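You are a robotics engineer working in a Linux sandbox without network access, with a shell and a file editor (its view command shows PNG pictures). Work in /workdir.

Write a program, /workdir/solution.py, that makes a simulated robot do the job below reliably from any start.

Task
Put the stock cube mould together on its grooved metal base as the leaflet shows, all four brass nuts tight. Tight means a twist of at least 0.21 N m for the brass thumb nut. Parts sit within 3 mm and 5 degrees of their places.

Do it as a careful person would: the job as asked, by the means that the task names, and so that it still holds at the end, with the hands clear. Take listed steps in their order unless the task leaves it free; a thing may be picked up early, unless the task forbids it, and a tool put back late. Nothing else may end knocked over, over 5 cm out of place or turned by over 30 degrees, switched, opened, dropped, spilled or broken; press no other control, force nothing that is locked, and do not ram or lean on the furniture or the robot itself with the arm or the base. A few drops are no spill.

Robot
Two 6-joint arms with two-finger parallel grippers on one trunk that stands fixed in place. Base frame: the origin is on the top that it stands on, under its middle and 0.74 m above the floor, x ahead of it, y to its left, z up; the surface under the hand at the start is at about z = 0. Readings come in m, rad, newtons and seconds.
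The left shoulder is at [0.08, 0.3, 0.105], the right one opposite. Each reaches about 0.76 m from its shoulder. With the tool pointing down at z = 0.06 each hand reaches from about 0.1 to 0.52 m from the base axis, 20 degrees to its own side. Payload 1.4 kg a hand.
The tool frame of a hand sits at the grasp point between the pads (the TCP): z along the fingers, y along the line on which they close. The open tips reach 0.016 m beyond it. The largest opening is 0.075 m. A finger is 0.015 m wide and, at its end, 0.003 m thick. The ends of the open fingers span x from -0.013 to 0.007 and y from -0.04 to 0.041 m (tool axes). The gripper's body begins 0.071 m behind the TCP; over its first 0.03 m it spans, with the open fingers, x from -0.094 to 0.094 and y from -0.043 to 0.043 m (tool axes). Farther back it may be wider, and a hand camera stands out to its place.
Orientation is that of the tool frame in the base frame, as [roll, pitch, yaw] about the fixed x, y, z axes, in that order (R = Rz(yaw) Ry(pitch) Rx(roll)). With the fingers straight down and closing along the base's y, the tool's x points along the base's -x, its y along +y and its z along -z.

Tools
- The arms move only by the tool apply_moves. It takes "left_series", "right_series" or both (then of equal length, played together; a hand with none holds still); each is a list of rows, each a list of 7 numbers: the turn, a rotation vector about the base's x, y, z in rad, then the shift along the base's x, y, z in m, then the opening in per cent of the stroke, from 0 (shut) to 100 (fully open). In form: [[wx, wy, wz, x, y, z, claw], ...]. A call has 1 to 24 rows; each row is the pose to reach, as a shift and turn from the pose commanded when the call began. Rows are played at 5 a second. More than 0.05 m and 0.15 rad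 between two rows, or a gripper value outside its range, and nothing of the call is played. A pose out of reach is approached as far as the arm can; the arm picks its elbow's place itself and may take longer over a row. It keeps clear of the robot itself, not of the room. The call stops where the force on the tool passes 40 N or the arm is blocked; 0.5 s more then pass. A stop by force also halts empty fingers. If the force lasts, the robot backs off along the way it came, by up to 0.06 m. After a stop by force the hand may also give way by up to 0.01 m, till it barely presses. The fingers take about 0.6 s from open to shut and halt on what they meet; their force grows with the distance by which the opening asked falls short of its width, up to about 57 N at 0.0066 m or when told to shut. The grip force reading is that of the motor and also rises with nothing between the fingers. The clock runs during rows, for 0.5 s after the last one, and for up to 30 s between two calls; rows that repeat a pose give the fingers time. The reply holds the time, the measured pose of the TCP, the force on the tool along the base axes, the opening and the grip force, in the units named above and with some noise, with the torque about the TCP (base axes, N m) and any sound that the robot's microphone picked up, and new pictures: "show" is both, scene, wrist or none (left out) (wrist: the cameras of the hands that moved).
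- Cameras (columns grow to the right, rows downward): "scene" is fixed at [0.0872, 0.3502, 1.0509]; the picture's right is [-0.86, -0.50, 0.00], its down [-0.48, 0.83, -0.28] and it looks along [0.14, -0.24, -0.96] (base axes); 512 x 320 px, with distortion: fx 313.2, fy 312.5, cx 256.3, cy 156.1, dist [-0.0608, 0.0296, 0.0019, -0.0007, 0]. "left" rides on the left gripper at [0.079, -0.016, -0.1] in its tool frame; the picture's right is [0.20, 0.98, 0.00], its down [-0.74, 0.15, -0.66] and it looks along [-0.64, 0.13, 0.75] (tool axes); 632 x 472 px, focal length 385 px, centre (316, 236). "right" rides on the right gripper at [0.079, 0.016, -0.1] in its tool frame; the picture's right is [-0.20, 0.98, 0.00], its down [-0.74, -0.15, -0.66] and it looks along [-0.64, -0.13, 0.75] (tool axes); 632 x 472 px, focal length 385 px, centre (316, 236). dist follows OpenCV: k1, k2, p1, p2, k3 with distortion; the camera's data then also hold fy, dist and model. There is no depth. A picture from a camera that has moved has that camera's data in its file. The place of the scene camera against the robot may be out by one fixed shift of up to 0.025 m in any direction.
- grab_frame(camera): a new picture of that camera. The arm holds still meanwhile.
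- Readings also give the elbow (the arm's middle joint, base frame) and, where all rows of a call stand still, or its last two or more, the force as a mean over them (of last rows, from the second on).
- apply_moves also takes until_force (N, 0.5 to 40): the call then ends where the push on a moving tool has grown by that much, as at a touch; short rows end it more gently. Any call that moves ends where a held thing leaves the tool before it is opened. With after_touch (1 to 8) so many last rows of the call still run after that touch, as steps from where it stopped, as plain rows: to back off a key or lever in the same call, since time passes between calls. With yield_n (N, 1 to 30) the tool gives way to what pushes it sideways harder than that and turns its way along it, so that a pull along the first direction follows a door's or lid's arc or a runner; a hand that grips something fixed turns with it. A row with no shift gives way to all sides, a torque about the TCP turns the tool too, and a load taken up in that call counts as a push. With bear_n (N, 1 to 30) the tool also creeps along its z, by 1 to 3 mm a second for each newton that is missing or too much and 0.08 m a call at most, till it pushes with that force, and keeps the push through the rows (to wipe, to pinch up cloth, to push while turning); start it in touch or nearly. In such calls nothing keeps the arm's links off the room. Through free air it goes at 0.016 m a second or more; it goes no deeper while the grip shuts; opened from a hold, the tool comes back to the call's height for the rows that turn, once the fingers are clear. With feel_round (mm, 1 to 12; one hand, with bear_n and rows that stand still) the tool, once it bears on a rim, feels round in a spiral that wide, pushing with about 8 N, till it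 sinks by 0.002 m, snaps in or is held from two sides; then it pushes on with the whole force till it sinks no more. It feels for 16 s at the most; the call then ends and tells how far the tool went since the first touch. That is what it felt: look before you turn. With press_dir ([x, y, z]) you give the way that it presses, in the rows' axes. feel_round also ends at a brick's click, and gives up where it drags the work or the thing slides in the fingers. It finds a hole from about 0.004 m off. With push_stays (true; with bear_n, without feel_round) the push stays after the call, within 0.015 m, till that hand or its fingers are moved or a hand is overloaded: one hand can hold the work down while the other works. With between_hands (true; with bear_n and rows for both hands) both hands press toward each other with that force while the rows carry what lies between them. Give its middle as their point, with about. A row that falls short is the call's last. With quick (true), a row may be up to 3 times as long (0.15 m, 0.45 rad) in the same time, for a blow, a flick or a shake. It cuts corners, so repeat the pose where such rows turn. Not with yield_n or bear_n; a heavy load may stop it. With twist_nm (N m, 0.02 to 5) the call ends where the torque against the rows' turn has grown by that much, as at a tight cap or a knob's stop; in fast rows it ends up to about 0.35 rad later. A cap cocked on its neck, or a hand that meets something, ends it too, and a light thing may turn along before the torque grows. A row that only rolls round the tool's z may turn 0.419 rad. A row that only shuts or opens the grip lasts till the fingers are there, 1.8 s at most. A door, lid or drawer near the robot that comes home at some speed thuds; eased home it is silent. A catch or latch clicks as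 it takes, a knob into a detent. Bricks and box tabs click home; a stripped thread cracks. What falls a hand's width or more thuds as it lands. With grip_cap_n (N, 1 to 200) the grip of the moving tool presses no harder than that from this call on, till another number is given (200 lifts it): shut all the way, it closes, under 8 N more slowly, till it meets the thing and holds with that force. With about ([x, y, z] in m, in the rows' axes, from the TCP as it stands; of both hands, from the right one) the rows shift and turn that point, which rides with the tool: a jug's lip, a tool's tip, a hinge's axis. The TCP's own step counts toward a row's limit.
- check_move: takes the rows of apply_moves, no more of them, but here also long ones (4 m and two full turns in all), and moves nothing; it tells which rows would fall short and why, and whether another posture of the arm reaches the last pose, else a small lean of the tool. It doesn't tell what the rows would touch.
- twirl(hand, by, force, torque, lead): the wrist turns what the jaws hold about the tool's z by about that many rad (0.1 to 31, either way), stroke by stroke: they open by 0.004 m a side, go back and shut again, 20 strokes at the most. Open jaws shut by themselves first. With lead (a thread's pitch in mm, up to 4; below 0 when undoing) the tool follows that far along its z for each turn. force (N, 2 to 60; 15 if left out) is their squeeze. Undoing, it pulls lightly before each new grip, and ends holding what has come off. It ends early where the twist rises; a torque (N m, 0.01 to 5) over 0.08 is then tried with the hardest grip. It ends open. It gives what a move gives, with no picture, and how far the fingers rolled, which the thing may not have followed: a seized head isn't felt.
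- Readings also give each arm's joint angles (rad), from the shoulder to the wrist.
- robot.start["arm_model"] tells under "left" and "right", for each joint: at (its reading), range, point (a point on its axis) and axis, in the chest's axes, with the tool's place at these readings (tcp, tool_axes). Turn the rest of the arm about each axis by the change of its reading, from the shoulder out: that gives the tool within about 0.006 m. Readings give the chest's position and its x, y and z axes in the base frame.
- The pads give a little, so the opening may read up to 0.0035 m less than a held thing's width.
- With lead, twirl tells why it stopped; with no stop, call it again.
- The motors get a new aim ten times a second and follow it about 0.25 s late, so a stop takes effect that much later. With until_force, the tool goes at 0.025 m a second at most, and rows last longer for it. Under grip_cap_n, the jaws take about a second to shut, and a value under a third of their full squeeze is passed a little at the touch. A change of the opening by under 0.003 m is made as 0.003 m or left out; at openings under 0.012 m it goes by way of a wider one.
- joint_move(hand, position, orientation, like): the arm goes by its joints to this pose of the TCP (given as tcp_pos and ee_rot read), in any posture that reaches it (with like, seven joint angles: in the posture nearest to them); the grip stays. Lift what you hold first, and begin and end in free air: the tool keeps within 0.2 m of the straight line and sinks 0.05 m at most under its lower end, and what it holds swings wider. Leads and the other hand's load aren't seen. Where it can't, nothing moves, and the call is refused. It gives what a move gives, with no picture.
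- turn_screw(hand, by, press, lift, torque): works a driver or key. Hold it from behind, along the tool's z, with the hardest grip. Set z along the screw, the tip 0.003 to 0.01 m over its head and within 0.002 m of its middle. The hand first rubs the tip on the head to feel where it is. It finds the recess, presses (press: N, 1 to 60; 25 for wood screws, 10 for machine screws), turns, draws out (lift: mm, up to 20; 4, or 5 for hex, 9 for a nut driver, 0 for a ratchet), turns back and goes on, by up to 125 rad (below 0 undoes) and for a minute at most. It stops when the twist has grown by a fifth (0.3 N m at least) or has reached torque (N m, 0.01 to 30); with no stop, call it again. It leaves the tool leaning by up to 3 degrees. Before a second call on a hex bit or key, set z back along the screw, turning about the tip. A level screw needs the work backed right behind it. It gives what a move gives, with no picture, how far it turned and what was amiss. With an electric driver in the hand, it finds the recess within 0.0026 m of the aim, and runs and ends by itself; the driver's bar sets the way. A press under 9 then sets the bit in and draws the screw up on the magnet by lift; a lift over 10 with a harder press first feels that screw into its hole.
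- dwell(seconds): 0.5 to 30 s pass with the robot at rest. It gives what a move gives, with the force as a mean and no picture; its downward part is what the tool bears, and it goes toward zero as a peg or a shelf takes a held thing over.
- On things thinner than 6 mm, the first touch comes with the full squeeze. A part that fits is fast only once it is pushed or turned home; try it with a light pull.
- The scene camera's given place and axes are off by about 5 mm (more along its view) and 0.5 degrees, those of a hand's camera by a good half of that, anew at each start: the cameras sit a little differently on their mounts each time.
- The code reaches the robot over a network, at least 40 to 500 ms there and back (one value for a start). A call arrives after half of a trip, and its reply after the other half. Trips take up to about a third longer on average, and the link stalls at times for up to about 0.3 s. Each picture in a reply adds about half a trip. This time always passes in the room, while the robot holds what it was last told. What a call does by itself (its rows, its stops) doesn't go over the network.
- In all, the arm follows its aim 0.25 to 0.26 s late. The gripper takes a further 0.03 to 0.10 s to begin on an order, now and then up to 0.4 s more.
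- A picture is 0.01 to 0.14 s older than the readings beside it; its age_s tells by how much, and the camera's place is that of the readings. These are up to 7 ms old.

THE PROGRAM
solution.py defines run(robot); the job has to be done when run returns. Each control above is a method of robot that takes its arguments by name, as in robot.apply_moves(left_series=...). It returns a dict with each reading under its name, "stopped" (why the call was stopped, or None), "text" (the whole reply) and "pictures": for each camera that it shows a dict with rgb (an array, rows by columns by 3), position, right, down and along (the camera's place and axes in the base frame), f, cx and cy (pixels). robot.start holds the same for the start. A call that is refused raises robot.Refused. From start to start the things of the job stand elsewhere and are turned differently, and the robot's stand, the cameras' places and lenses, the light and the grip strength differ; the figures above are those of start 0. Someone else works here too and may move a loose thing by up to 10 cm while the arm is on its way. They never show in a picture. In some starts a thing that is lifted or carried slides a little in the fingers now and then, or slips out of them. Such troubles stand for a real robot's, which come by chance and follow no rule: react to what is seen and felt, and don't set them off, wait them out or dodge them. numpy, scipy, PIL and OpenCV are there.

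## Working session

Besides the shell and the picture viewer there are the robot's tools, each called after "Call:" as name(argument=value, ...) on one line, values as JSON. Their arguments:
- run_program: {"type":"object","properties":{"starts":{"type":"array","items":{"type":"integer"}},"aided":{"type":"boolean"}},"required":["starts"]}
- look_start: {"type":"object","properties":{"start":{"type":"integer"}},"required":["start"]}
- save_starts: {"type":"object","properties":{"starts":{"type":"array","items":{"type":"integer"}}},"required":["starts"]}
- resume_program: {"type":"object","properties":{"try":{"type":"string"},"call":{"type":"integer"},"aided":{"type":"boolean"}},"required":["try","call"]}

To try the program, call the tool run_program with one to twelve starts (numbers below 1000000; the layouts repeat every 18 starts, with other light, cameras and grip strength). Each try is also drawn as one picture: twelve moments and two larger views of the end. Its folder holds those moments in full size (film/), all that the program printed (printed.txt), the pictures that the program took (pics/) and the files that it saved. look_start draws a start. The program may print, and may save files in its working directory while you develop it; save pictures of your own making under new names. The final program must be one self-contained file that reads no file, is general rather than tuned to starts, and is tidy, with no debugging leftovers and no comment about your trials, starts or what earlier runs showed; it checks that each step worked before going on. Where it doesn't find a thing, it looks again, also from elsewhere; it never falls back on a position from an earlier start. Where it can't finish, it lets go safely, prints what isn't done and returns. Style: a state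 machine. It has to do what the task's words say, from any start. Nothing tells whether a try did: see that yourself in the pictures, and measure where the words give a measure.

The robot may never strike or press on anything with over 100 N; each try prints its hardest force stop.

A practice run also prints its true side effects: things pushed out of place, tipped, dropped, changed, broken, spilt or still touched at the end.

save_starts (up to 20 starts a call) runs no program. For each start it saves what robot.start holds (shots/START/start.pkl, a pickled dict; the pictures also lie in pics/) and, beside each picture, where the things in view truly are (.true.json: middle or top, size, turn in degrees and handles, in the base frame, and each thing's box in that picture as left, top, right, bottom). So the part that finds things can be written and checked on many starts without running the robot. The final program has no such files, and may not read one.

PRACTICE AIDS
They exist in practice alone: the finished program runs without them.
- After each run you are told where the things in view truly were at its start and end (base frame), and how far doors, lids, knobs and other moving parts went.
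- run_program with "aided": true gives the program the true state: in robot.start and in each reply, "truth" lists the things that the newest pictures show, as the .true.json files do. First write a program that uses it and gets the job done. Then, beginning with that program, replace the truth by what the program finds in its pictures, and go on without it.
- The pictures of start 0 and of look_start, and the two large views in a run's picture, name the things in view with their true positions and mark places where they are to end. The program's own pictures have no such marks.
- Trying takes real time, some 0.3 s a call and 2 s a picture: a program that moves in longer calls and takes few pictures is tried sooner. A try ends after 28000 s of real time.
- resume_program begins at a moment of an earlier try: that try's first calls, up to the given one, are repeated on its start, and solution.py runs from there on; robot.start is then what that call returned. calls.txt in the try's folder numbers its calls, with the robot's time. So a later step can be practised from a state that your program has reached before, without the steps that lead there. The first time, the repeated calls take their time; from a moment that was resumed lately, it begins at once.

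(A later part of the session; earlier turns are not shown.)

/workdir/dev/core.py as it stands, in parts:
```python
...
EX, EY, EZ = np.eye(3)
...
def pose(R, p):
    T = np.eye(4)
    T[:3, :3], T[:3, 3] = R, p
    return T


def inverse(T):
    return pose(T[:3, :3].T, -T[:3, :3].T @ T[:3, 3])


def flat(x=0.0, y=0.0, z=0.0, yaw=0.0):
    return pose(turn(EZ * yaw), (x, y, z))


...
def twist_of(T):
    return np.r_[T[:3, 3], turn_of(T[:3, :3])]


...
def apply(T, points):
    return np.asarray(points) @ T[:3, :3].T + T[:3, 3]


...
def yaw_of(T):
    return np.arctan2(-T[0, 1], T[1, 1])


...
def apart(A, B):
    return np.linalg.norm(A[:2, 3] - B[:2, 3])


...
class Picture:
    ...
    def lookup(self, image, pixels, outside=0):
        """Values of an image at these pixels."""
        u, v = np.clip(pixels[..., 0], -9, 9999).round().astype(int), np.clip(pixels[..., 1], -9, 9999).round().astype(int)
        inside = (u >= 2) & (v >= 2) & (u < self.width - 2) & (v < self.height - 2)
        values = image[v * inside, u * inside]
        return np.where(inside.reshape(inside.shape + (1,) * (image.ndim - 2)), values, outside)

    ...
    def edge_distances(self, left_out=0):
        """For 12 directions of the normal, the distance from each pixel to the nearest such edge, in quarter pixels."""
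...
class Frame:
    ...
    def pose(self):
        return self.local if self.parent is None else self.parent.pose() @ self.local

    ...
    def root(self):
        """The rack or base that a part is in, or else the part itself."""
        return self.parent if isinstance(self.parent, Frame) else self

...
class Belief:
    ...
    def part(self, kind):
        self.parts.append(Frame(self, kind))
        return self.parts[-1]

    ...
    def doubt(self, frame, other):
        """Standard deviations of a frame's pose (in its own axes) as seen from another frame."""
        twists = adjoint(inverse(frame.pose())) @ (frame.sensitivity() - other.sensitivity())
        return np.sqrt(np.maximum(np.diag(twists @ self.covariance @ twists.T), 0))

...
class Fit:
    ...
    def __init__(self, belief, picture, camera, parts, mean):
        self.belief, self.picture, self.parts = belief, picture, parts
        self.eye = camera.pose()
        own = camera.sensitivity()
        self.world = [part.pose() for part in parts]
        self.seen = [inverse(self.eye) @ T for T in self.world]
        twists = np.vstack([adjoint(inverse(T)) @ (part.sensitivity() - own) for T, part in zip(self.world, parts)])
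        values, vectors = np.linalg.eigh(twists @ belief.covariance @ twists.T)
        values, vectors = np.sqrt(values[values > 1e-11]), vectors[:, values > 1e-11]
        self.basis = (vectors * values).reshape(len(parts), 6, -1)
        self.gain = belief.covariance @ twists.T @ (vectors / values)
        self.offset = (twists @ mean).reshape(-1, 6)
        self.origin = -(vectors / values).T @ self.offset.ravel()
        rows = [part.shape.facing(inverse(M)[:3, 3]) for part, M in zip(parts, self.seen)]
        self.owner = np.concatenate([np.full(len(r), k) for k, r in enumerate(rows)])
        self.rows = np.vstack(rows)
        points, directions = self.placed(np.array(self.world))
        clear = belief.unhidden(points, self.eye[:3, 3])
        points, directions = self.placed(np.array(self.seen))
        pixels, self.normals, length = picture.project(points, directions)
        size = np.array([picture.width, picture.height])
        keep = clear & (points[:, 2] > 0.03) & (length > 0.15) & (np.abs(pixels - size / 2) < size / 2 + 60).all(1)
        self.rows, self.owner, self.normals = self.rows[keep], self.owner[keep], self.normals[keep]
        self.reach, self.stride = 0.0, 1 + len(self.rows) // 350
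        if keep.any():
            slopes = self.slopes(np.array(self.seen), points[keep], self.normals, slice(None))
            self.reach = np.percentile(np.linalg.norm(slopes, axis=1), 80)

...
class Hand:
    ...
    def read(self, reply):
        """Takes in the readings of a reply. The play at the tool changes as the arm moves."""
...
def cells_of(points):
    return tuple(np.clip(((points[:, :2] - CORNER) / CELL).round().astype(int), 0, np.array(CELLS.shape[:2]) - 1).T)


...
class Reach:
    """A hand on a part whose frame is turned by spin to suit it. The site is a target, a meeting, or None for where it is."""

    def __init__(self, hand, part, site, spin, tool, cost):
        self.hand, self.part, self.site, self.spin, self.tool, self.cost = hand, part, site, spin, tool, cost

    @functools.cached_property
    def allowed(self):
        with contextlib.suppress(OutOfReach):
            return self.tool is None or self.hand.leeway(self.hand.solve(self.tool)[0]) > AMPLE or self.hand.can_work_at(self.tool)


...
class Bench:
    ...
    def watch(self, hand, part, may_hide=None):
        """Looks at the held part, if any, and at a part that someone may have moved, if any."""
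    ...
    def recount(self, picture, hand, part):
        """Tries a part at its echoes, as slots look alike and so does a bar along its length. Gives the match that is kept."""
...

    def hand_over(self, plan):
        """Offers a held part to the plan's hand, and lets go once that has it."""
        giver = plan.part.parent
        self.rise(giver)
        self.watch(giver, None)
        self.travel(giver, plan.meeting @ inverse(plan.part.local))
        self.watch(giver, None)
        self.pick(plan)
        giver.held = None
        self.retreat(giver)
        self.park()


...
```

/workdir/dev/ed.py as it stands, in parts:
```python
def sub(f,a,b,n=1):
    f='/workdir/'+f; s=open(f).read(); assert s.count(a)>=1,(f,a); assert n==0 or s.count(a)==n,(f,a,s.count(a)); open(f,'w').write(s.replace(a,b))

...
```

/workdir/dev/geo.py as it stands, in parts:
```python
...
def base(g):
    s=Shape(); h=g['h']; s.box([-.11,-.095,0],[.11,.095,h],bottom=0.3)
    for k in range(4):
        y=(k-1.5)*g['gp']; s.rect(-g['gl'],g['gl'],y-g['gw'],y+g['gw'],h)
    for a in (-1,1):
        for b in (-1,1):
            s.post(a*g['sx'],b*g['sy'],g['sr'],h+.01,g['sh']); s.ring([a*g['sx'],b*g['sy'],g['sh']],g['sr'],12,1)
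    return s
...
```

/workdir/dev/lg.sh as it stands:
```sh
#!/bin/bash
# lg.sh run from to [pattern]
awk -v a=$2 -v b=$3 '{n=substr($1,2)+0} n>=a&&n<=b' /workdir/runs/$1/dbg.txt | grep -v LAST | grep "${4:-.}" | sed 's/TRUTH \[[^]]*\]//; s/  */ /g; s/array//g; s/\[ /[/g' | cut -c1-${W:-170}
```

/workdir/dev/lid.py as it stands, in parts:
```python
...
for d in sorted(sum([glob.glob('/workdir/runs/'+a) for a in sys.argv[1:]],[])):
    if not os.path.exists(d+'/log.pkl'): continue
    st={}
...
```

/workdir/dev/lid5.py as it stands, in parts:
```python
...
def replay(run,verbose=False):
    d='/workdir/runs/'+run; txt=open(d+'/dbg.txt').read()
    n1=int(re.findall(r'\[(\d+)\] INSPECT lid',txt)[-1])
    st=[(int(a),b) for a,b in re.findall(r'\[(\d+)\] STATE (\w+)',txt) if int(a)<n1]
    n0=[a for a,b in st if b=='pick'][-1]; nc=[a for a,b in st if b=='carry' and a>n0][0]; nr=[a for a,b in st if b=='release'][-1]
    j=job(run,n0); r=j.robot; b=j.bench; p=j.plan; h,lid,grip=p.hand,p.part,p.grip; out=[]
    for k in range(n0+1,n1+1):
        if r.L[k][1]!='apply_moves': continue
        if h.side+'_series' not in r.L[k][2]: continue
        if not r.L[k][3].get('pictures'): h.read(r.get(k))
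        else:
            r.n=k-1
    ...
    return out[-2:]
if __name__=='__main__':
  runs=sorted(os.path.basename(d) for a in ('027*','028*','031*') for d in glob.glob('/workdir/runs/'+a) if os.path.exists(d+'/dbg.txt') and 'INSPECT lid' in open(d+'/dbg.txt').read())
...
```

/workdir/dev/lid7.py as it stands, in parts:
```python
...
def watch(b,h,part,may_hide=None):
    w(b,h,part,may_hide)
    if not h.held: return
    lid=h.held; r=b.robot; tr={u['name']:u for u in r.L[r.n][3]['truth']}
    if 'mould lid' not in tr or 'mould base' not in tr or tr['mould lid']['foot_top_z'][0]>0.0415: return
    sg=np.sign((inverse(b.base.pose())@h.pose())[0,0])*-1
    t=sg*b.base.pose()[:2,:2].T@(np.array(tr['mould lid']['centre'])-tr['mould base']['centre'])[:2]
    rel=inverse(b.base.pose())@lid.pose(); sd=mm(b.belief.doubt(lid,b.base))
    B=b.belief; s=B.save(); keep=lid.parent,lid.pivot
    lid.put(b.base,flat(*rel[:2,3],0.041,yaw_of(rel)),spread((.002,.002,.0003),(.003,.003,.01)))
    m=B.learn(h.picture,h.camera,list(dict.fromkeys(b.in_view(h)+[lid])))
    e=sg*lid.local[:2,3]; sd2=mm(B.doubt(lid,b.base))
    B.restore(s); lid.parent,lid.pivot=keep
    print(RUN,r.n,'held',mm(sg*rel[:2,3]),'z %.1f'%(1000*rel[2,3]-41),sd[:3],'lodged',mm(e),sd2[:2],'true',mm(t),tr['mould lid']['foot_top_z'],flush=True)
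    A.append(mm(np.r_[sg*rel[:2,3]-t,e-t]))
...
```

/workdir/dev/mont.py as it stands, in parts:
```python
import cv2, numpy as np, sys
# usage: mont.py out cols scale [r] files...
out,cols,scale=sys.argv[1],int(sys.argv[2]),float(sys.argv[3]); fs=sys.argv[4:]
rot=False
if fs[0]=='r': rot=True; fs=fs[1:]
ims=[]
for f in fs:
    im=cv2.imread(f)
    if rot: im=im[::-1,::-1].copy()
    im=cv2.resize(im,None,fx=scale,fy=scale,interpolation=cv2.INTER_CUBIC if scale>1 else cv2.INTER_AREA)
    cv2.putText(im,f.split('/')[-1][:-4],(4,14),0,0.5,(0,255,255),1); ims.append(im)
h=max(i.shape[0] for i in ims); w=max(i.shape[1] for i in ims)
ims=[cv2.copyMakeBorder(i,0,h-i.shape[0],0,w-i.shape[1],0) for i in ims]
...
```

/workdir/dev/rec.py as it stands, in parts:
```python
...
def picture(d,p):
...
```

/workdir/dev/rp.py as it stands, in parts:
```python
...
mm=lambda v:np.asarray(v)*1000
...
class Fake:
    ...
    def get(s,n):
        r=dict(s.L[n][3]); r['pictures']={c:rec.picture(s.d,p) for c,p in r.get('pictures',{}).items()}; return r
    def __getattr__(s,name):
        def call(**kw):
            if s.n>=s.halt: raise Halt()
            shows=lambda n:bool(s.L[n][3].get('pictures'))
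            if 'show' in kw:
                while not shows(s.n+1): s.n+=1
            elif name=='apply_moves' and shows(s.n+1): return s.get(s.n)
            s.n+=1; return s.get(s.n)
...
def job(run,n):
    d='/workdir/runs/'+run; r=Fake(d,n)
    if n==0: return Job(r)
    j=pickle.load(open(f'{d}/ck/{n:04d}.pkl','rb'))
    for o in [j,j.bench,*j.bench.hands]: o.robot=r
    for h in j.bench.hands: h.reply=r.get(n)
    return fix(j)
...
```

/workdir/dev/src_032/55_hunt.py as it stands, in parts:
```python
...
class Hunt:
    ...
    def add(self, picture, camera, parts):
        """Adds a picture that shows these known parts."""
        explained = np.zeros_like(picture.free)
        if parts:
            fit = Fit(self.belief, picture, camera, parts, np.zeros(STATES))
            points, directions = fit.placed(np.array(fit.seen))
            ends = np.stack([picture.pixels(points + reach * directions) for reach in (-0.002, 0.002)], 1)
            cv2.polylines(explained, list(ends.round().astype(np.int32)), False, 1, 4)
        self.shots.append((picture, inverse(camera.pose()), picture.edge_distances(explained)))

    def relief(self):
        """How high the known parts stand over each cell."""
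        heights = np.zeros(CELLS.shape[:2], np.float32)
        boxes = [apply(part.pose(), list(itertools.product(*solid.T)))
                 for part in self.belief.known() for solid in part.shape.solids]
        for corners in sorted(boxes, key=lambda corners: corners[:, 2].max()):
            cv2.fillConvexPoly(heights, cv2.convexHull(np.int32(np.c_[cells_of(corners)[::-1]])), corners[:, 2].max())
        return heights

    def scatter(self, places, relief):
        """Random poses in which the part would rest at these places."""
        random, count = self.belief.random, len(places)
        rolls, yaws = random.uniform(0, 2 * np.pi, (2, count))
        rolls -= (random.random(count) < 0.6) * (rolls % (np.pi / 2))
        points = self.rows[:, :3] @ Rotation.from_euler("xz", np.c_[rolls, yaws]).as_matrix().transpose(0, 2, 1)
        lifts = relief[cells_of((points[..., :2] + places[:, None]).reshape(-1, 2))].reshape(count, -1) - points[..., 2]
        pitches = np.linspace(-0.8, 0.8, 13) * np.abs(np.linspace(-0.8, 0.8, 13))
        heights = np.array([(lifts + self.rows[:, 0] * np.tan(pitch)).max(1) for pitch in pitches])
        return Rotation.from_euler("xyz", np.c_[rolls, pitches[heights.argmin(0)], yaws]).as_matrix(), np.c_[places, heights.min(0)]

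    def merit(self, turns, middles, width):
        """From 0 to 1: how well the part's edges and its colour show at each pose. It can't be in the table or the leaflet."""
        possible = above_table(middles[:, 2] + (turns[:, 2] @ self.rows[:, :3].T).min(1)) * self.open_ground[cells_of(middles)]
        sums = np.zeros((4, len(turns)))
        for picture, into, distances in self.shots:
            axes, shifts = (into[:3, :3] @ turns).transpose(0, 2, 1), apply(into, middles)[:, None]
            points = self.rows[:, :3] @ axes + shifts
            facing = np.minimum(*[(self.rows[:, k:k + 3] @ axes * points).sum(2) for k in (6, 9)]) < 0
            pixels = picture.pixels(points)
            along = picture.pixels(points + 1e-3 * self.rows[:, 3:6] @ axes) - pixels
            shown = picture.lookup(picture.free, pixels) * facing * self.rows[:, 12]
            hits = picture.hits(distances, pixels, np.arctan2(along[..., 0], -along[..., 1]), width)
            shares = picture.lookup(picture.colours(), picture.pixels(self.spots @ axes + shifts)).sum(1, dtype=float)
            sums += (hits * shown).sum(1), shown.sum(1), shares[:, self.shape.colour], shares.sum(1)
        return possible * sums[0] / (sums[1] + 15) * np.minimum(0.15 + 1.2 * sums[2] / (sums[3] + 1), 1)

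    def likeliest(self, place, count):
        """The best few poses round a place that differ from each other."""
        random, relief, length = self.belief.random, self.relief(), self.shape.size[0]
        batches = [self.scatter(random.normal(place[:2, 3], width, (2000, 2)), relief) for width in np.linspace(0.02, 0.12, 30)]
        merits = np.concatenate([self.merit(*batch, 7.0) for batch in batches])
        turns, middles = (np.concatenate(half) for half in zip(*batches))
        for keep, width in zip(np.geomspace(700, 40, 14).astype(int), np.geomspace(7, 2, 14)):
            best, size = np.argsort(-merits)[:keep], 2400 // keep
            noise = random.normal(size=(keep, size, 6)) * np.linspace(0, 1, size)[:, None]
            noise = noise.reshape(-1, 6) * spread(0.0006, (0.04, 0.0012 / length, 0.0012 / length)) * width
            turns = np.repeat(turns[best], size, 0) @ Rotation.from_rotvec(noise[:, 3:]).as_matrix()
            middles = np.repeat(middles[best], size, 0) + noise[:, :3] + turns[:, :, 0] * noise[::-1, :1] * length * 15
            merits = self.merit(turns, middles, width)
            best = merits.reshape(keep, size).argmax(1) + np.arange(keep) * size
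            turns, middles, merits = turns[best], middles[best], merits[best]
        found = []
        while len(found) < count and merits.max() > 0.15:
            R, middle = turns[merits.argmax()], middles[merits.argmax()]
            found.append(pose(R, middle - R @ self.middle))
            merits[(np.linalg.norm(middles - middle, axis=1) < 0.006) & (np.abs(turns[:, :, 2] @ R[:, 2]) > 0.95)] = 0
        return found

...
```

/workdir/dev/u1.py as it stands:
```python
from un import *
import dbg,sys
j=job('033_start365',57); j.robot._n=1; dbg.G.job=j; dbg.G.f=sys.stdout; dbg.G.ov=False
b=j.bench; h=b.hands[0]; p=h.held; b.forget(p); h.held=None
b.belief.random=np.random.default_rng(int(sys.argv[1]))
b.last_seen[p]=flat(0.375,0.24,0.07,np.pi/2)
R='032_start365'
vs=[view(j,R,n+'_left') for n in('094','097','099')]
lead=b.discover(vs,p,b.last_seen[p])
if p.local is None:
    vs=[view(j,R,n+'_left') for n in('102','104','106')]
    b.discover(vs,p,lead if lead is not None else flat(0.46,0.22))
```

```bash
cd /workdir; python3 - <<'E'
import sys; sys.path.insert(0,'dev')
from ed import *
f='src/55_hunt.py'
sub(f,'''        self.shots.append((picture, inverse(camera.pose()), picture.edge_distances(explained)))
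''','''        usable = picture.free & self.ground_in(picture, camera.pose())
        self.shots.append((picture, inverse(camera.pose()), usable, picture.edge_distances(explained)))

    def ground_in(self, picture, eye):
        """Which pixels look toward open ground, and not at the leaflet or past the table."""
        pixels = np.dstack(np.meshgrid(np.arange(picture.width), np.arange(picture.height)))
        rays = (pixels - picture.centre) / picture.focal @ eye[:3, :2].T + eye[:3, 2]
        spots = eye[:2, 3] + rays[..., :2] * eye[2, 3] / np.maximum(-rays[..., 2:], 1e-3)
        return self.open_ground[cells_of(spots.reshape(-1, 2))].reshape(picture.free.shape)
''')
sub(f,'for picture, into, distances in self.shots:','for picture, into, usable, distances in self.shots:')
sub(f,'shown = picture.lookup(picture.free, pixels) * facing','shown = picture.lookup(usable, pixels) * facing')
E
python3 dev/build.py; cd dev; export OMP_NUM_THREADS=1; (for s in 0 1 2; do python3 u1.py $s; done > /tmp/a.txt 2>&1 &); for s in 3 4 5; do python3 u1.py $s; done > /tmp/b.txt 2>&1; sleep 3; grep -v obs /tmp/a.txt | head -18| cut -c1-170; grep -h "HUNT\|LEAD" /tmp/a.txt /tmp/b.txt | cut -c1-170
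```

```text
[0] FORGET long slat#12 [224.  480.2   7. ]
[0]      cand -0.00 merit 0.33 155:0.37 165:0.41 139:0.37 mid [348.7 218.4  22.9] x [ -2.7 100.   -0. ] z [92.9  2.5 36.9]
[0]      cand 0.00 merit 0.21 93:0.41 95:0.43 150:0.63 mid [353.6 245.4  14. ] x [ -2.1 100.   -0.8] z [83.7  2.2 54.6]
[0]      cand -0.00 merit 0.25 108:0.17 118:0.15 153:0.39 mid [391.8 217.8  24.4] x [-5.1 99.9  1.9] z [-87.5  -3.6 -48.3]
[0]      cand 0.00 merit 0.25 106:0.36 92:0.42 177:0.63 mid [354.2 217.6  14.6] x [ -2.  100.   -0.7] z [83.4  2.1 55.1]
[0]      cand -0.00 merit 0.35 189:0.34 166:0.33 185:0.43 mid [345.7 218.3  27.2] x [-4.  99.9  2.1] z [85.7  2.3 51.5]
[0]      cand -0.00 merit 0.30 92:0.33 93:0.28 116:0.18 mid [393.  216.1  21.4] x [-1.3 99.9  3.3] z [88.8 -0.3 46. ]
[0]      cand 95.37 merit 0.32 67:0.78 70:0.79 115:0.88 mid [353.  246.3  14.2] x [ -2.3 100.   -0.4] z [-83.8  -2.2 -54.5]
[0]      cand 339.54 merit 0.49 281:0.86 272:0.87 256:0.88 mid [349.2 218.7  22.8] x [   3.  -100.    -0.2] z [-100.    -3.     0.4]
[0]      cand 118.82 merit 0.37 60:0.87 56:0.91 132:0.96 mid [353.5 217.7  14.7] x [ -2.3 100.   -0.4] z [-84.1  -2.1 -54.1]
[0]      cand 109.13 merit 0.44 194:0.56 202:0.61 171:0.77 mid [345.6 218.5  27.5] x [-3.9 99.9  1.5] z [-85.7  -2.6 -51.4]
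[0]      cand 120.98 merit 0.44 210:0.64 206:0.65 186:0.66 mid [349.6 218.3  25.3] x [ -3.1 100.    0. ] z [-93.5  -2.9 -35.3]
[0]      cand -0.00 merit 0.03 190:0.09 175:0.33 200:0.25 mid [371.1 239.7  85.8] x [  1.2 100.    2.4] z [-4.6 -2.4 99.9]
[0]      cand -0.00 merit 0.12 226:0.01 229:0.37 203:0.03 mid [280.6 220.6  32.7] x [-4.  99.9 -0.1] z [ 4.8  0.3 99.9]
[0]      cand -0.00 merit 0.16 207:0.11 197:0.28 176:0.04 mid [338.1 221.   31.6] x [-5.8 99.8  2.8] z [ 2.1 -2.6 99.9]
[0] HUNT long slat#12 [375. 240.] 15s ('mid [349.2 218.7  22.8] x [   3.  -100.    -0.2] z [-100.    -3.     0.4]', None, False, '')
[0] FORGET long slat#12 [224.  480.2   7. ]
[0]      cand -0.00 merit 0.29 179:0.28 184:0.20 245:0.29 mid [390.4 229.   28.2] x [   2.3 -100.     0.2] z [-90.6  -2.2 -42.3]
[0] HUNT long slat#12 [375. 240.] 15s ('mid [349.2 218.7  22.8] x [   3.  -100.    -0.2] z [-100.    -3.     0.4]', None, False, '')
[0] HUNT long slat#12 [375. 240.] 14s ('mid [349.6 218.5  22.7] x [   2.8 -100.    -0. ] z [-100.    -2.8    0.4]', None, False, '')
[0] HUNT long slat#12 [375. 240.] 14s ('mid [350.1 218.3  22.6] x [   2.7 -100.    -0. ] z [-100.    -2.7    0.7]', None, False, '')
[0] HUNT long slat#12 [375. 240.] 14s ('mid [350.3 218.3  22.6] x [ -2.7 100.    0. ] z [-100.    -2.7    0.7]', None, False, '')
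[0] HUNT long slat#12 [375. 240.] 14s ('mid [350.1 218.4  22.6] x [ -2.7 100.    0. ] z [-100.    -2.7    0.7]', None, False, '')
[0] HUNT long slat#12 [375. 240.] 15s ('mid [349.5 218.6  22.7] x [   2.8 -100.    -0. ] z [-100.    -2.8    0.5]', None, False, '')
```

```bash
cd /workdir/dev; export OMP_NUM_THREADS=1; (for r in 027_start187 027_start190 028_start195 028_start220 028_start222 028_start226 031_start306 031_start309; do python3 rh.py $r; done > /tmp/a.txt 2>&1 &); python3 rh.py 027_start195 > /tmp/b.txt 2>&1; sleep 20; cat /tmp/a.txt /tmp/b.txt | sed 's/\[(.*//; s/ x \[.*TRUTH/ TRUTH/; s/inbase.*yaw/yaw/' | cut -c1-150
```

```text
027_start187 171 cross slat NEW [518.    0.3  20.9] tilt 0.2 
      OLD 14s ('mid [518. 0.6 20.9] TRUTH [0.511, 0.016, 0.021] yaw 17.0 tilt 11 [0.007, 0.035]')
027_start187 393 cross slat NEW [ 397.8 -160.4   34.1] tilt 0.0 
      OLD 19s ('mid [ 397.8 -160.4 34.1] TRUTH [0.394, -0.149, 0.034] yaw -6.0 tilt 0 [0.02, 0.048]')
027_start190 250 cross slat NEW [ 381.6 -136.7   47.5] tilt 0.0 
      OLD 13s ('mid [ 381.6 -136.7 47.5] TRUTH [0.365, -0.136, 0.048] yaw -12.0 tilt 0 [0.034, 0.062]')
028_start195 484 nut NEW [187.9  26.    8. ] tilt 0.0 
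      OLD 11s ('mid [188.3 26. 8. ] TRUTH [0.182, 0.016, 0.008] yaw -122.0 tilt 0 [0.0, 0.016]')
028_start220 503 nut NEW [ 414.8 -475.4    8. ] tilt 0.0 
      OLD 19s ('mid [ 413. -475.9 8. ] TRUTH [0.417, -0.475, 0.008] yaw 65.0 tilt 0 [0.0, 0.016]')
028_start220 519 nut NEW [136.4 -57.8   8. ] tilt 0.0 
      OLD 12s ('mid [136.1 -58.4 8. ] TRUTH [0.137, -0.059, 0.008] yaw 26.0 tilt 0 [0.0, 0.016]')
028_start220 644 nut NEW None 
      OLD 14s ('mid [466. -24.1 81.1] TRUTH [0.467, -0.023, 0.081] yaw 114.0 tilt 0 [0.073, 0.089]')
028_start222 63 long slat NEW [ 430.8 -189.9   30.2] tilt 0.1 
      OLD 15s ('mid [ 430.8 -189.9 30.2] TRUTH [0.431, -0.183, 0.03] yaw 91.0 tilt 7 [0.012, 0.048]')
028_start226 343 cross slat NEW [399.6 -47.4  34. ] tilt 0.0 
      OLD 14s ('mid [399.6 -47.5 34. ] TRUTH [0.39, -0.05, 0.034] yaw -13.0 tilt 0 [0.02, 0.048]')
027_start195 536 nut NEW None 
      OLD 8s False
027_start195 543 nut NEW None 
      OLD 19s False
027_start195 580 nut NEW None 
      OLD 9s False
027_start195 586 nut NEW None 
      OLD 13s False
027_start195 593 nut NEW None 
      OLD 6s False
027_start195 604 nut NEW lead [ 115.7 -249.7    8.3] tilt 3.1 
      OLD 7s False
027_start195 616 nut NEW lead [ 115.4 -251.     8.5] tilt 3.1 
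      OLD 7s False
027_start195 628 nut NEW lead [286.3 162.1  87.5] tilt 1.7 
      OLD 9s False
027_start195 637 nut NEW None 
      OLD 7s False
027_start195 645 nut NEW None 
      OLD 18s False
027_start195 683 nut NEW lead [ 114.8 -249.9    7.5] tilt 3.1 
      OLD 6s False
027_start195 694 nut NEW [ 115.2 -249.1    8.7] tilt 3.1 
      OLD 7s ('mid [ 115.6 -250.6 8. ] x [-91.2 40.9 0. ] z [ 0. 0. 100.]', None, True, '')
```

```bash
cd /workdir; python3 - <<'E'
import sys; sys.path.insert(0,'dev')
from ed import *
f='src/55_hunt.py'
sub(f,'''        usable = picture.free & self.ground_in(picture, camera.pose())
        self.shots.append((picture, inverse(camera.pose()), usable, picture.edge_distances(explained)))
''','''        eye = camera.pose()
        self.shots.append((picture, inverse(eye), self.ground_in(picture, eye), picture.edge_distances(explained)))
''')
sub(f,'''        sums = np.zeros((4, len(turns)))
        for picture, into, usable, distances in self.shots:''','''        sums, perched = np.zeros((4, len(turns))), self.relief[cells_of(middles)][:, None] > 0.015
        for picture, into, ground, distances in self.shots:''')
sub(f,'shown = picture.lookup(usable, pixels) * facing','shown = picture.lookup(picture.free, pixels) * (picture.lookup(ground, pixels) | perched) * facing')
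sub(f,'''    def relief(self):''','''    @functools.cached_property
    def relief(self):''')
sub(f,'def scatter(self, places, relief):','def scatter(self, places):')
sub(f,'lifts = relief[cells_of','lifts = self.relief[cells_of')
sub(f,'random, relief, length = self.belief.random, self.relief(), self.shape.size[0]','random, length = self.belief.random, self.shape.size[0]')
sub(f,'(2000, 2)), relief) for','(2000, 2))) for')
sub(f,'''        """From 0 to 1: how well the part's edges and its colour show at each pose. It can't be in the table or the leaflet."""''',
'''        """From 0 to 1: how well the part's edges and its colour show at each pose.

        It can't be in the table or the leaflet, and the leaflet's lines only count for a part that is perched on another.
        """''')
E
python3 dev/build.py; cd dev; export OMP_NUM_THREADS=1; (for s in 0 1 2 3; do python3 u1.py $s; done > /tmp/a.txt 2>&1 &); (python3 rh.py 028_start220 644; python3 rh.py 028_start226; python3 rh.py 031_start306;  python3 rh.py 031_start309) | sed 's/\[(.*//; s/ x \[.*TRUTH/ TRUTH/; s/inbase.*yaw/yaw/' | cut -c1-150;  grep -h "HUNT\|LEAD" /tmp/a.txt | cut -c1-170
```

```text
028_start220 644 nut NEW [465.9 -24.2  81.1] tilt 0.0 
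      OLD 14s ('mid [466. -24.1 81.1] TRUTH [0.467, -0.023, 0.081] yaw 114.0 tilt 0 [0.073, 0.089]')
028_start226 343 cross slat NEW [399.6 -47.4  34. ] tilt 0.0 
      OLD 14s ('mid [399.6 -47.5 34. ] TRUTH [0.39, -0.05, 0.034] yaw -13.0 tilt 0 [0.02, 0.048]')
028_start226 399 lid NEW [ 472.  -361.8    6.5] tilt 0.0 
      OLD 19s ('mid [ 471.4 -362.1 6.5] TRUTH [0.456, -0.366, 0.018] yaw -88.0 tilt 0 [0.0, 0.035]')
031_start306 437 bar NEW [ 285.9 -342.7    6. ] tilt 0.0 
      OLD 14s ('mid [ 286.3 -342.5 6. ] TRUTH [0.273, -0.346, 0.006] yaw -10.0 tilt 0 [0.0, 0.012]')
031_start309 427 bar NEW [ 302.  -464.5    6. ] tilt 0.0 
      OLD 10s ('mid [ 301.1 -464.6 6. ] TRUTH [0.305, -0.466, 0.006] yaw 59.0 tilt 0 [0.0, 0.012]')
[0] HUNT long slat#12 [375. 240.] 25s ('mid [349.4 218.6  22.7] x [   2.8 -100.    -0. ] z [-100.    -2.8    0.1]', None, False, '')
[0] HUNT long slat#12 [375. 240.] 17s ('mid [350.  218.7  22.7] x [ -2.8 100.    0.1] z [-100.    -2.8    0.6]', None, False, '')
[0] HUNT long slat#12 [375. 240.] 16s ('mid [350.3 218.3  22.6] x [   2.7 -100.    -0. ] z [-100.    -2.7    0.7]', None, False, '')
```

```bash
cd /workdir; for d in runs/02[6-9]* runs/03[12]*; do echo "$(basename $d | sed 's/_start/ /'): $(cut -c1-75 $d/printed.txt | sed 's/stopped in row [0-9]* ([a-z]* hand): //; s/The mould is together.*/OK/; s/; the comm.*//' | uniq -c | sed 's/^ *1 //; s/^ *//' | tr '\n' '|' | cut -c1-260)"; done
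```

```text
026 180: OK|
026 181: OK|
026 183: OK|
026 184: OK|
026 185: OK|
026 186: fit: the cross slat doesn't go home|inspect: the cross slat isn't where it was|fit: the cross slat doesn't go home|inspect: the cross slat isn't where it was|OK|
026 187: pick: the cross slat isn't where it was|fit: the cross slat doesn't go home|inspect: the cross slat isn't where it was|OK|
026 188: pick: the lid isn't where it was|OK|
026 190: fit: the cross slat doesn't go home|inspect: the cross slat isn't where it was|OK|
026 194: OK|
026 195: inspect: the nut isn't where it was|pick: the nut isn't where it was|12 pick: the left arm has met something|Not done: 1 x nut not in place, 4 x nut not tight|
026 197: 4 fit: the bar doesn't go home|inspect: the bar isn't where it was|OK|
027 186: OK|
027 187: carry: right arm: the held thing left the to|fit: the cross slat doesn't go home|inspect: the cross slat isn't where it was|OK|
027 190: fit: the cross slat doesn't go home|inspect: the cross slat isn't where it was|screw: right arm: the held thing left the to|OK|
027 195: carry: left arm: the held thing left the tool|search: a nut is still missing|13 consider: no way was found to bring a nut to its place|Not done: 1 x nut not in place, 4 x nut not tight|
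027 197: OK|
027 213: OK|
028 195: carry: left arm: the held thing left the tool|OK|
028 220: carry: right arm: the held thing left the t|pick: the nut isn't where it was|inspect: the nut isn't where it was|OK|
028 222: inspect: the long slat isn't where it was|OK|
028 223: OK|
028 224: search: a nut is still missing|OK|
028 226: inspect: the cross slat isn't where it was|carry: right arm: the held thing left the to|3 screw: right arm: the held thing left the to|OK|
028 232: OK|
028 233: OK|
029 306: screw: the left arm has met something|OK|
029 307: OK|
029 310: OK|
029 311: OK|
029 312: OK|
029 313: fit: the cross slat doesn't go home|OK|
029 314: screw: the left arm has met something|OK|
029 316: 3 screw: right arm: the held thing left the to|OK|
029 319: carry: right arm: the held thing left the to|pick: left arm: row 21 (row 21: the arm would meet the robot's body; short |pick: right arm: row 5 (row 5: the arm would meet the robot's body; short b|pick: right arm: row 2 (row 2: the arm would meet the robot's b
029 321: OK|
029 322: screw: left arm: the held thing left the tool|OK|
029 323: pick: the nut isn't where it was|OK|
031 306: carry: right arm: the held thing left the to|OK|
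031 309: carry: right arm: the held thing left the to|OK|
031 314: OK|
031 315: OK|
031 316: 3 fit: the bar doesn't go home|pick: the nut has been moved|screw: right arm: the held thing left the to|OK|
031 319: pick: left arm: row 16 (row 16: the arm would meet the other arm; short by |OK|
032 362: OK|
032 364: OK|
032 365: carry: left arm: the held thing left the too|6 fit: the long slat doesn't go home|fit: left arm: the held thing left the tool; |6 pick: the fingers didn't close on the long slat as they should|Not done: 3 x long slat not in place, 6 x cross slat not in place, 
032 366: pick: the lid isn't where it was|OK|
032 367: OK|
032 368: pick: the bar has been moved|OK|
032 369: OK|
032 370: 4 fit: the bar doesn't go home|OK|
032 371: OK|
032 372: OK|
032 373: pick: left arm: row 16 (row 16: the arm would meet the other arm; short by |OK|
032 376: OK|
```

```bash
cd /workdir; grep -n "PLAN.*bar\|SETBACK" runs/031_start316/dbg.txt | cut -c1-140; dev/lg.sh 031_start316 540 620 "rel\|obs" | head -60
```

```text
761:[500] PLAN (0.66, 'right', 'bar#5', 'tilt', 0.1, array([0., 0., 4.]), 'seat', '', '', array([-60.,   0.,  54.])) 1.4s
823:[542] PLAN (1.26, 'right', 'bar#4', 'tilt', 0.3, array([0., 0., 4.]), 'seat', '', '', array([60.,  0., 54.])) 0.9s
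969:[642] SETBACK the bar doesn't go home
976:[644] PLAN (1.93, 'right', 'bar#4', 'tilt', 0.3, array([0., 0., 4.]), 'seat', '', '', array([60.,  0., 54.])) 0.1s
1099:[722] SETBACK the bar doesn't go home
1106:[724] PLAN (3.04, 'right', 'bar#4', 'tilt', 0.3, array([0., 0., 4.]), 'seat', '', '', array([60.,  0., 54.])) 0.1s
1217:[792] SETBACK the bar doesn't go home
1224:[794] PLAN (2.12, 'right', 'bar#4', 'tilt', 0.3, array([0., 0., 4.]), 'RELAY', '', '', array([200.,  30.,   0.])) 3.0s
1245:[805] PLAN (0.91, 'left', 'bar#4', 'tilt', 0.3, array([0., 0., 4.]), 'seat', '', '', array([60.,  0., 54.])) 0.3s
1517:[1002] SETBACK the nut has been moved
1974:[1441] SETBACK right arm: stopped in row 5 (right hand): the held thing left the tool; the commanded pose is now the measured one
[541] obs r OK b295:0.79 b121:0.90 | b292:0.86 b120:0.92 0.7s F [0. -0.9 -1. ] op 40.0
[544] obs r OK b133:0.87 0.3s F [-0.4 -0.4 0.9] op 40.0
[546] obs r OK b152:0.92 0.3s F [-0.7 0.2 0.8] op 40.0
[548] obs r OK b142:0.96 0.3s F [-0.4 -0.9 1.4] op 40.0
[550] obs r OK b144:0.95 0.3s F [1.3 1.6 9.4] op 40.0
[553] obs r OK b84:0.92 0.0s F [0.6 0.5 -1.7] op 23.0
[553] rel [-168.1 -484.1 -12. -14.3 1. -1804.8] inbase [425.3 -170.7 47. ] yaw -117.0 tilt 0 [0.041, 0.054]
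[556] obs r OK b276:0.75 b84:0.91 | b281:0.82 b84:0.92 0.7s F [-1.7 -2.6 -2. ] op 23.0
[556] rel [-7.1 0.9 58.5 9.9 14.4 -2.2] inbase [-60.4 -13.9 120. ] yaw -13.0 tilt 1 [0.113, 0.126]
[558] obs r OK b249:0.76 b84:0.91 | b250:0.80 b84:0.91 0.7s F [-0.6 1.5 -0.6] op 23.0
[558] rel [7.3 -1.1 33. -9. -23.8 -11.1] inbase [-58.7 0.8 95. ] yaw -13.0 tilt 2 [0.085, 0.104]
[562] obs r OK b260:0.80 b84:0.92 | b269:0.83 b84:0.92 0.7s F [1.8 1.9 0.1] op 23.0
[562] rel [-0.1 -1.6 28.8 -0.3 -6. -3.6] inbase [-58.3 -5.3 90. ] yaw -13.0 tilt 0 [0.084, 0.097]
[564] obs r OK b260:0.80 b84:0.93 0.4s F [-0.5 -0.3 -1.9] op 23.0
[564] rel [0.3 -0.5 30.1 6.6 4.6 5.3] inbase [-59.1 -6.5 92. ] yaw -12.0 tilt 1 [0.086, 0.098]
[570] obs r OK b256:0.76 b84:0.94 | b263:0.86 b84:0.94 0.6s F [3.8 2.8 1.6] op 23.0
[570] rel [-0.3 1.3 24.1 7.3 -18.1 1.9] inbase [-61.5 -5. 86. ] yaw -13.0 tilt 1 [0.078, 0.094]
[573] obs r OK b264:0.80 b84:0.94 | b274:0.86 b84:0.94 0.6s F [2.7 1.9 1.1] op 23.0
[573] rel [-1.8 3. 23. 12.5 -9.7 -1.8] inbase [-63.2 -6.4 85. ] yaw -13.0 tilt 1 [0.078, 0.092]
[576] obs r OK b261:0.83 b86:0.92 0.4s F [1.3 1.8 2. ] op 23.0
[576] rel [0.5 2.6 22.7 11.6 -2. 1.1] inbase [-62.4 -5.2 85. ] yaw -13.0 tilt 1 [0.078, 0.092]
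[579] obs r OK b265:0.81 b85:0.80 0.4s F [2.3 3.8 1.4] op 23.0
[579] rel [-0.6 3.2 23. 17.5 -2.8 2.1] inbase [-63. -7.4 85. ] yaw -13.0 tilt 1 [0.078, 0.092]
[580] obs r OK b269:0.79 b85:0.83 | b272:0.87 b87:0.93 0.6s F [1.6 2.4 1.7] op 23.0
[580] rel [-1.7 3. 22.8 17.9 -7.1 2.2] inbase [-63. -7.4 85. ] yaw -13.0 tilt 1 [0.078, 0.092]
[582] obs r OK b279:0.82 b87:0.91 0.4s F [-3.3 -1.9 -0.5] op 23.0
[582] rel [-3. 0. 29.2 -0. 11.1 1.2] inbase [-59.6 -8.6 92. ] yaw -13.0 tilt 1 [0.085, 0.098]
[586] obs r OK b263:0.79 b87:0.93 | b267:0.88 b87:0.92 0.7s F [1.7 2.9 0.3] op 23.0
[586] rel [-0.7 -0. 30.8 0.1 -9. -2.1] inbase [-60.3 -5.7 93. ] yaw -13.0 tilt 1 [0.086, 0.1]
[590] obs r OK b251:0.81 b89:0.91 0.4s F [3.3 1.2 0.7] op 23.0
[590] rel [3.6 1.9 24.6 8.5 -7. -0.4] inbase [-61.9 -3. 87. ] yaw -13.0 tilt 1 [0.079, 0.095]
[593] obs r OK b253:0.79 b89:0.90 | b257:0.88 b91:0.91 0.6s F [3. 0.8 1.3] op 23.0
[593] rel [2.6 0.9 23.7 7.5 -21.4 -3.1] inbase [-60.9 -2.8 86. ] yaw -13.0 tilt 1 [0.078, 0.094]
[596] obs r OK b257:0.84 b91:0.91 0.4s F [2.2 1.1 0.5] op 23.0
[596] rel [2.6 1.3 23.1 6.7 -8.6 -0.5] inbase [-60.9 -2.8 85. ] yaw -13.0 tilt 1 [0.078, 0.093]
[599] obs r OK b251:0.77 b91:0.91 | b260:0.84 b91:0.92 0.7s F [2.7 3.4 0.8] op 23.0
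[599] rel [-0.2 15.6 22.6 59. -21.6 -2.5] inbase [-75.3 -7.1 85. ] yaw -13.0 tilt 4 [0.076, 0.093]
[601] obs r OK b257:0.84 b91:0.91 0.4s F [-2.7 -1.9 -1.2] op 23.0
[601] rel [1.7 0.6 31.6 10.1 3.1 3.3] inbase [-60.5 -4.7 94. ] yaw -13.0 tilt 1 [0.087, 0.101]
[605] obs r OK b266:0.81 b91:0.92 0.4s F [-1.3 -2.3 -2.3] op 23.0
[605] rel [-0.3 0.7 30. -5.6 5.3 1.7] inbase [-61. -6.9 92. ] yaw -13.0 tilt 0 [0.086, 0.099]
[611] obs r OK b263:0.78 b91:0.92 | b273:0.88 b91:0.92 0.6s F [2.2 1.6 0.5] op 23.0
[611] rel [-0.7 -1.1 23.4 2.1 -16.2 -3.6] inbase [-59.1 -6.5 86. ] yaw -13.0 tilt 1 [0.078, 0.093]
[614] obs r OK b265:0.86 b91:0.92 0.4s F [1.5 1. 4.7] op 23.0
[614] rel [0.5 -0.7 22. 3.8 4.6 5.8] inbase [-59.3 -5.5 84. ] yaw -13.0 tilt 1 [0.078, 0.091]
[617] obs r OK b252:0.80 b91:0.72 | b254:0.86 b90:0.91 0.7s F [1.9 1. 2.6] op 23.0
[617] rel [3.5 0.9 22.1 11.1 -11.3 1.9] inbase [-60.9 -2.8 85. ] yaw -13.0 tilt 2 [0.077, 0.092]
[620] obs r OK b268:0.79 b90:0.83 | b264:0.87 b90:0.92 0.7s F [2.7 1.3 0.4] op 23.0
[620] rel [3.8 -0.6 11.7 4.4 -13.7 0.4] inbase [-60.2 -1.6 74. ] yaw -13.0 tilt 1 [0.066, 0.081]
```

```bash
cd /workdir; python3 dev/mont.py /tmp/m.jpg 2 1.0 runs/031_start316/ov/{0544,0550,0553,0564}.jpg
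```

```text
(no output)
```

View /tmp/m.jpg

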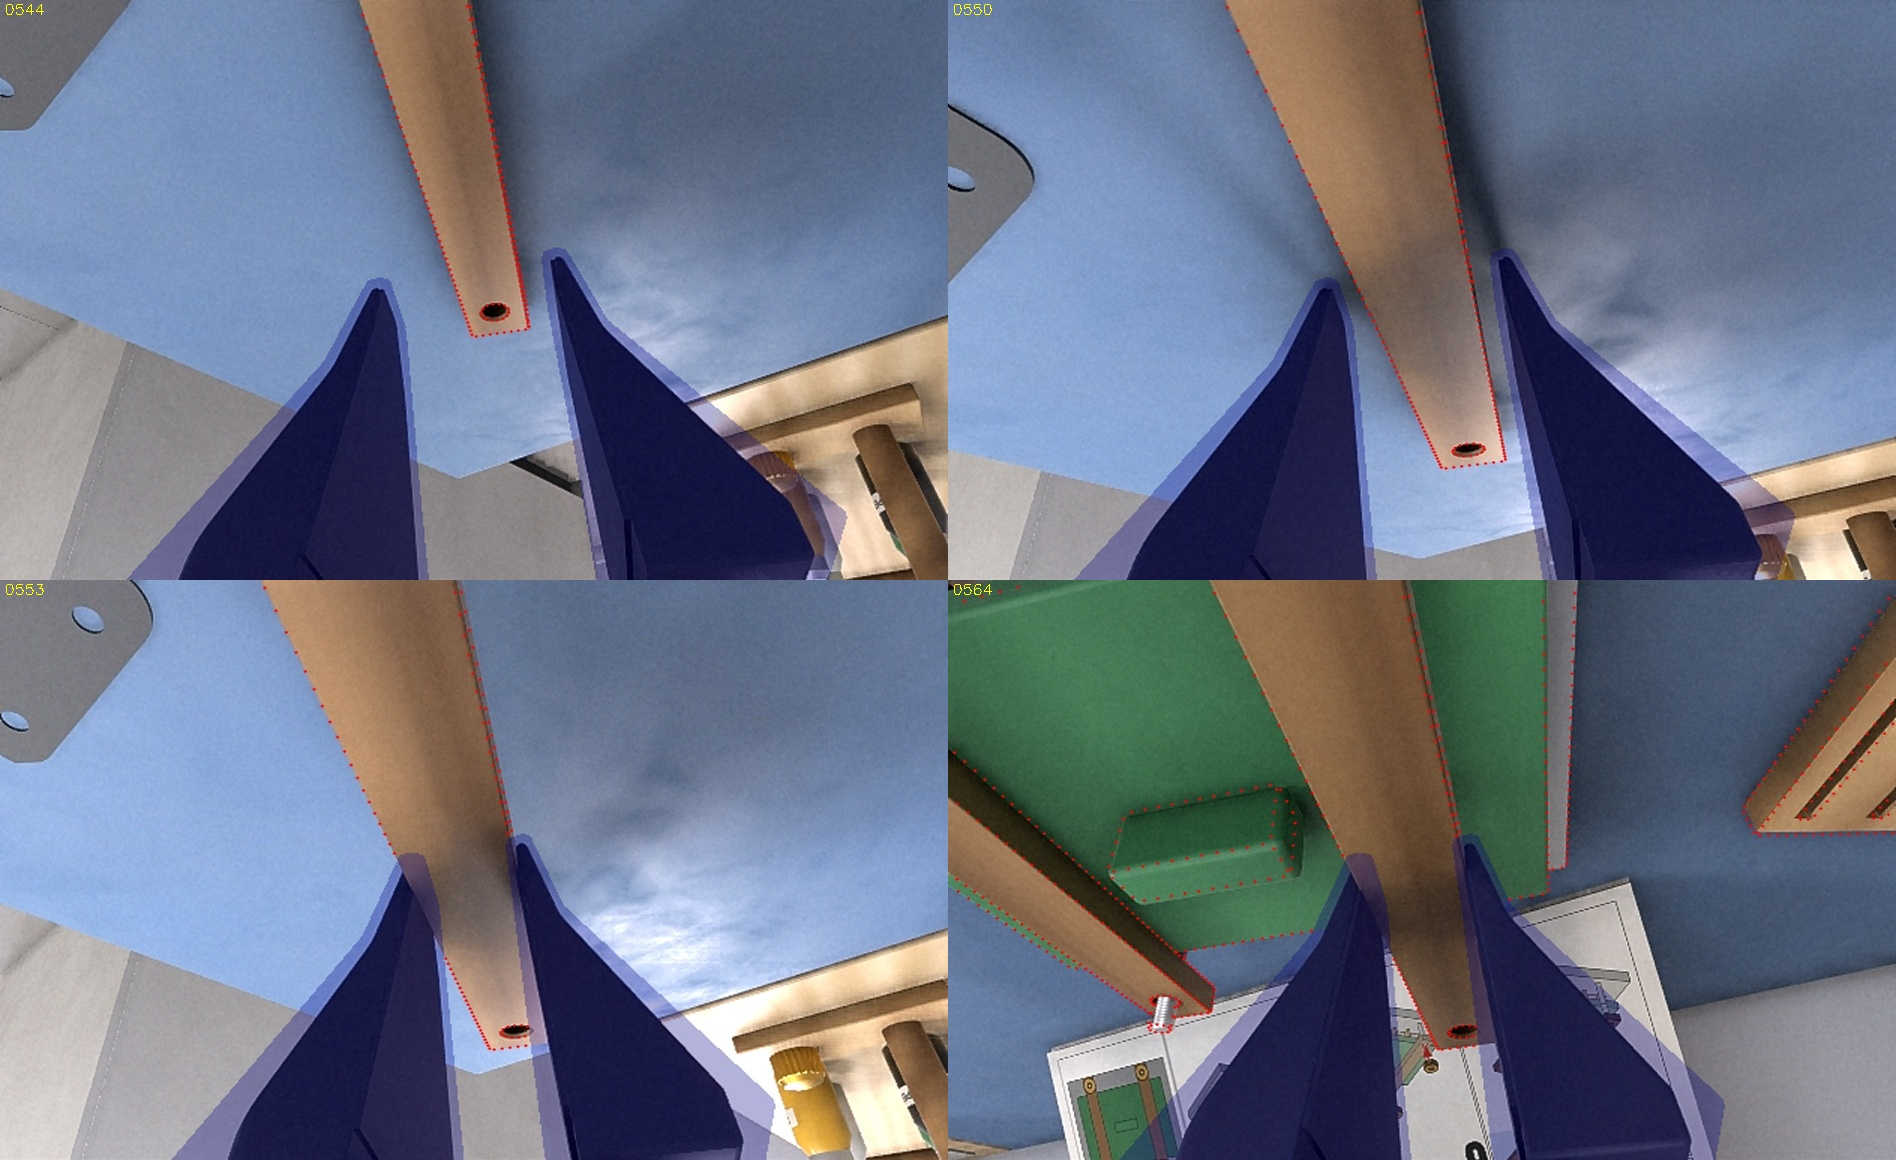

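```bash
cd /workdir/dev; cat > bar1.py <<'E'
from rp import *
import sys,glob,os,re
def cases(kind):
    for d in sorted(sum([glob.glob('/workdir/runs/'+a) for a in ('026*','027*','028*','031*','034*')],[])):
        if not os.path.exists(d+'/log.pkl') or not os.path.exists(d+'/dbg.txt'): continue
        txt=open(d+'/dbg.txt').read(); st=[(int(a),b) for a,b in re.findall(r'\[(\d+)\] STATE (\w+)',txt)]
        for n in map(int,re.findall(r"\[(\d+)\] PLAN \(.*'%s#.*'seat'"%kind,txt)):
            i=next(i for i,(a,b) in enumerate(st) if a>=n and b in('pick','carry','hand_over'))
            if [b for a,b in st[i:i+3]]==['pick','carry','fit'] and i+3<len(st): yield os.path.basename(d),st[i][0],st[i+1][0],st[i+3][0]
def replay(run,n0,nc,n1,verbose=False,looks=3):
    j=job(run,n0); r=j.robot; b=j.bench; p=j.plan; h,part,grip=p.hand,p.part,p.grip; out=[]; first=True
    for k in range(n0+1,n1+1):
        if r.L[k][1]!='apply_moves' or h.side+'_series' not in r.L[k][2]: continue
        if not r.L[k][3].get('pictures'): h.read(r.get(k))
        else:
            r.n=k-1
            try:
                if k<nc:
                    b.watch(h,part)
                    if first: b.recount(h.picture,h,part.root()); first=False
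                else: b.watch(h,b.base if apart(h.pose(),b.base.pose())<0.12 else None)
            except Lost: pass
            tr=r.L[k][3]['truth']; B=[u for u in tr if u['name']=='mould base']; c=apply(part.pose(),EZ*part.shape.size[2]/2)
            P=[u for u in tr if part.kind in u['name'] and np.linalg.norm(u['centre']-c)<0.03]
            if verbose: print(k,'inhand',mm(twist_of(inverse(h.pose()@inverse(grip.tool))@part.pose())),'sd',mm(b.belief.doubt(part,h.camera)),'play',mm(h.errors[16:]))
            if k>nc and B and P and apart(h.pose(),b.base.pose())<0.12:
                R=flat(yaw=yaw_of(h.pose()))[:3,:3]
                t=R.T@(np.array(P[0]['centre'])-B[0]['centre']+(0,0,.039)); e=R.T@(c-b.base.pose()[:3,3])
                out.append(mm(e-t))
                if verbose: print('    err',mm(e-t),mm(b.belief.doubt(part,b.base)))
                if len(out)>=looks: break
    return np.mean(out[-2:],0),h.side,grip.tilt,grip.tips[0,3],mm(b.belief.doubt(part,b.base))
if __name__=='__main__':
    exec(sys.argv[1]); A=[]
    for c in cases('bar'):
        e,s,t,x,sd=replay(*c); A.append(e); print(c[0],c[1],s[0],'%.1f %.0f'%(t,1000*x),e,sd[:1],flush=True)
    A=np.array(A); print('mean',A.mean(0).round(2).tolist(),'sd',A.std(0).round(2).tolist(),'max',np.abs(A).max(0))
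E
export OMP_NUM_THREADS=1; (python3 bar1.py "from lid5 import model,M; SHAPES['lid']=model(*M['old'])" > /tmp/a.txt 2>&1 &) ; python3 bar1.py "" > /tmp/b.txt; sleep 5; paste /tmp/a.txt <(sed 's/^0[^[]*//' /tmp/b.txt)
```

```text
numpy/_core/fromnumeric.py:3860: RuntimeWarning: Mean of empty slice.	[0.1]
  return _methods._mean(a, axis=axis, dtype=dtype,	[0.2]
numpy/_core/_methods.py:144: RuntimeWarning: invalid value encountered in scalar divide	[0.2]
  ret = ret.dtype.type(ret / rcount)	[0.2]
027_start186 370 r 0.0 0 nan [0.1]	[0.1]
027_start186 399 r 0.1 0 nan [0.2]	[0.3]
027_start187 488 r 0.0 0 nan [0.2]	[0.2]
027_start187 524 l 0.6 -50 nan [0.6]	[0.1]
027_start190 468 r 0.1 0 nan [0.1]	[0.3]
027_start190 500 r 0.3 0 nan [0.3]	[0.5]
027_start195 381 l 0.3 0 nan [0.2]	[0.4]
027_start195 418 l 0.3 0 nan [0.1]	[0.1]
027_start197 370 r 0.2 0 nan [0.3]	[0.9]
027_start197 404 l 0.2 0 nan [0.4]	[0.1]
027_start213 438 l 0.3 0 nan [0.4]	[0.2]
027_start213 472 l 0.3 0 nan [0.1]	[0.2]
028_start195 380 l 0.3 0 nan [0.2]	[0.1]
028_start195 414 l 0.3 0 nan [0.1]	[0.1]
028_start220 418 r 0.0 0 nan [0.2]	[0.2]
028_start220 450 r 0.2 0 nan [0.2]	[0.2]
028_start222 435 r 0.0 0 nan [0.1]	[0.1]
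028_start222 462 r 0.1 0 nan [0.1]	[0.2]
028_start223 371 r 0.0 0 nan [0.2]	[0.3]
028_start223 399 l 0.6 -50 nan [0.2]	[1.1]
028_start224 400 r 0.1 0 nan [0.1]	[0.1]
028_start224 427 l 0.1 0 nan [0.2]	[0.3]
028_start226 444 r 0.1 0 nan [0.3]	[0.2]
028_start226 478 r 0.3 0 nan [1.1]	[0.1]
028_start232 417 r 0.1 0 nan [0.1]	[0.3]
028_start232 448 r 0.2 0 nan [2.1]	[0.5]
028_start233 379 r 0.2 0 nan [0.2]	[0.9]
028_start233 404 l 0.2 0 nan [0.1]	[0.2]
031_start306 439 l 0.4 -25 nan [0.7]	[0.2]
031_start306 479 r 0.4 25 nan [0.5]	[0.8]
031_start309 427 r 0.1 0 nan [0.9]	[0.1]
031_start309 457 l 0.1 0 nan [0.2]	[0.4]
031_start314 430 r 0.0 0 nan [0.2]	[0.8]
031_start314 472 l 0.1 0 nan [0.8]	[0.4]
031_start315 360 r 0.1 0 nan [0.1]	[0.6]
031_start315 399 r 0.3 50 nan [0.4]	[0.1]
031_start316 500 r 0.1 0 nan [0.2]	[0.1]
031_start316 542 r 0.3 0 nan [0.4]	mean nan sd nan max nan
031_start316 805 l 0.3 0 nan [0.6]	
031_start319 387 r 0.1 0 nan [0.1]	
031_start319 416 r 0.2 0 nan [0.1]	
mean nan sd nan max nan	
numpy/_core/fromnumeric.py:3860: RuntimeWarning: Mean of empty slice.
  return _methods._mean(a, axis=axis, dtype=dtype,
numpy/_core/_methods.py:144: RuntimeWarning: invalid value encountered in scalar divide
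  ret = ret.dtype.type(ret / rcount)
```

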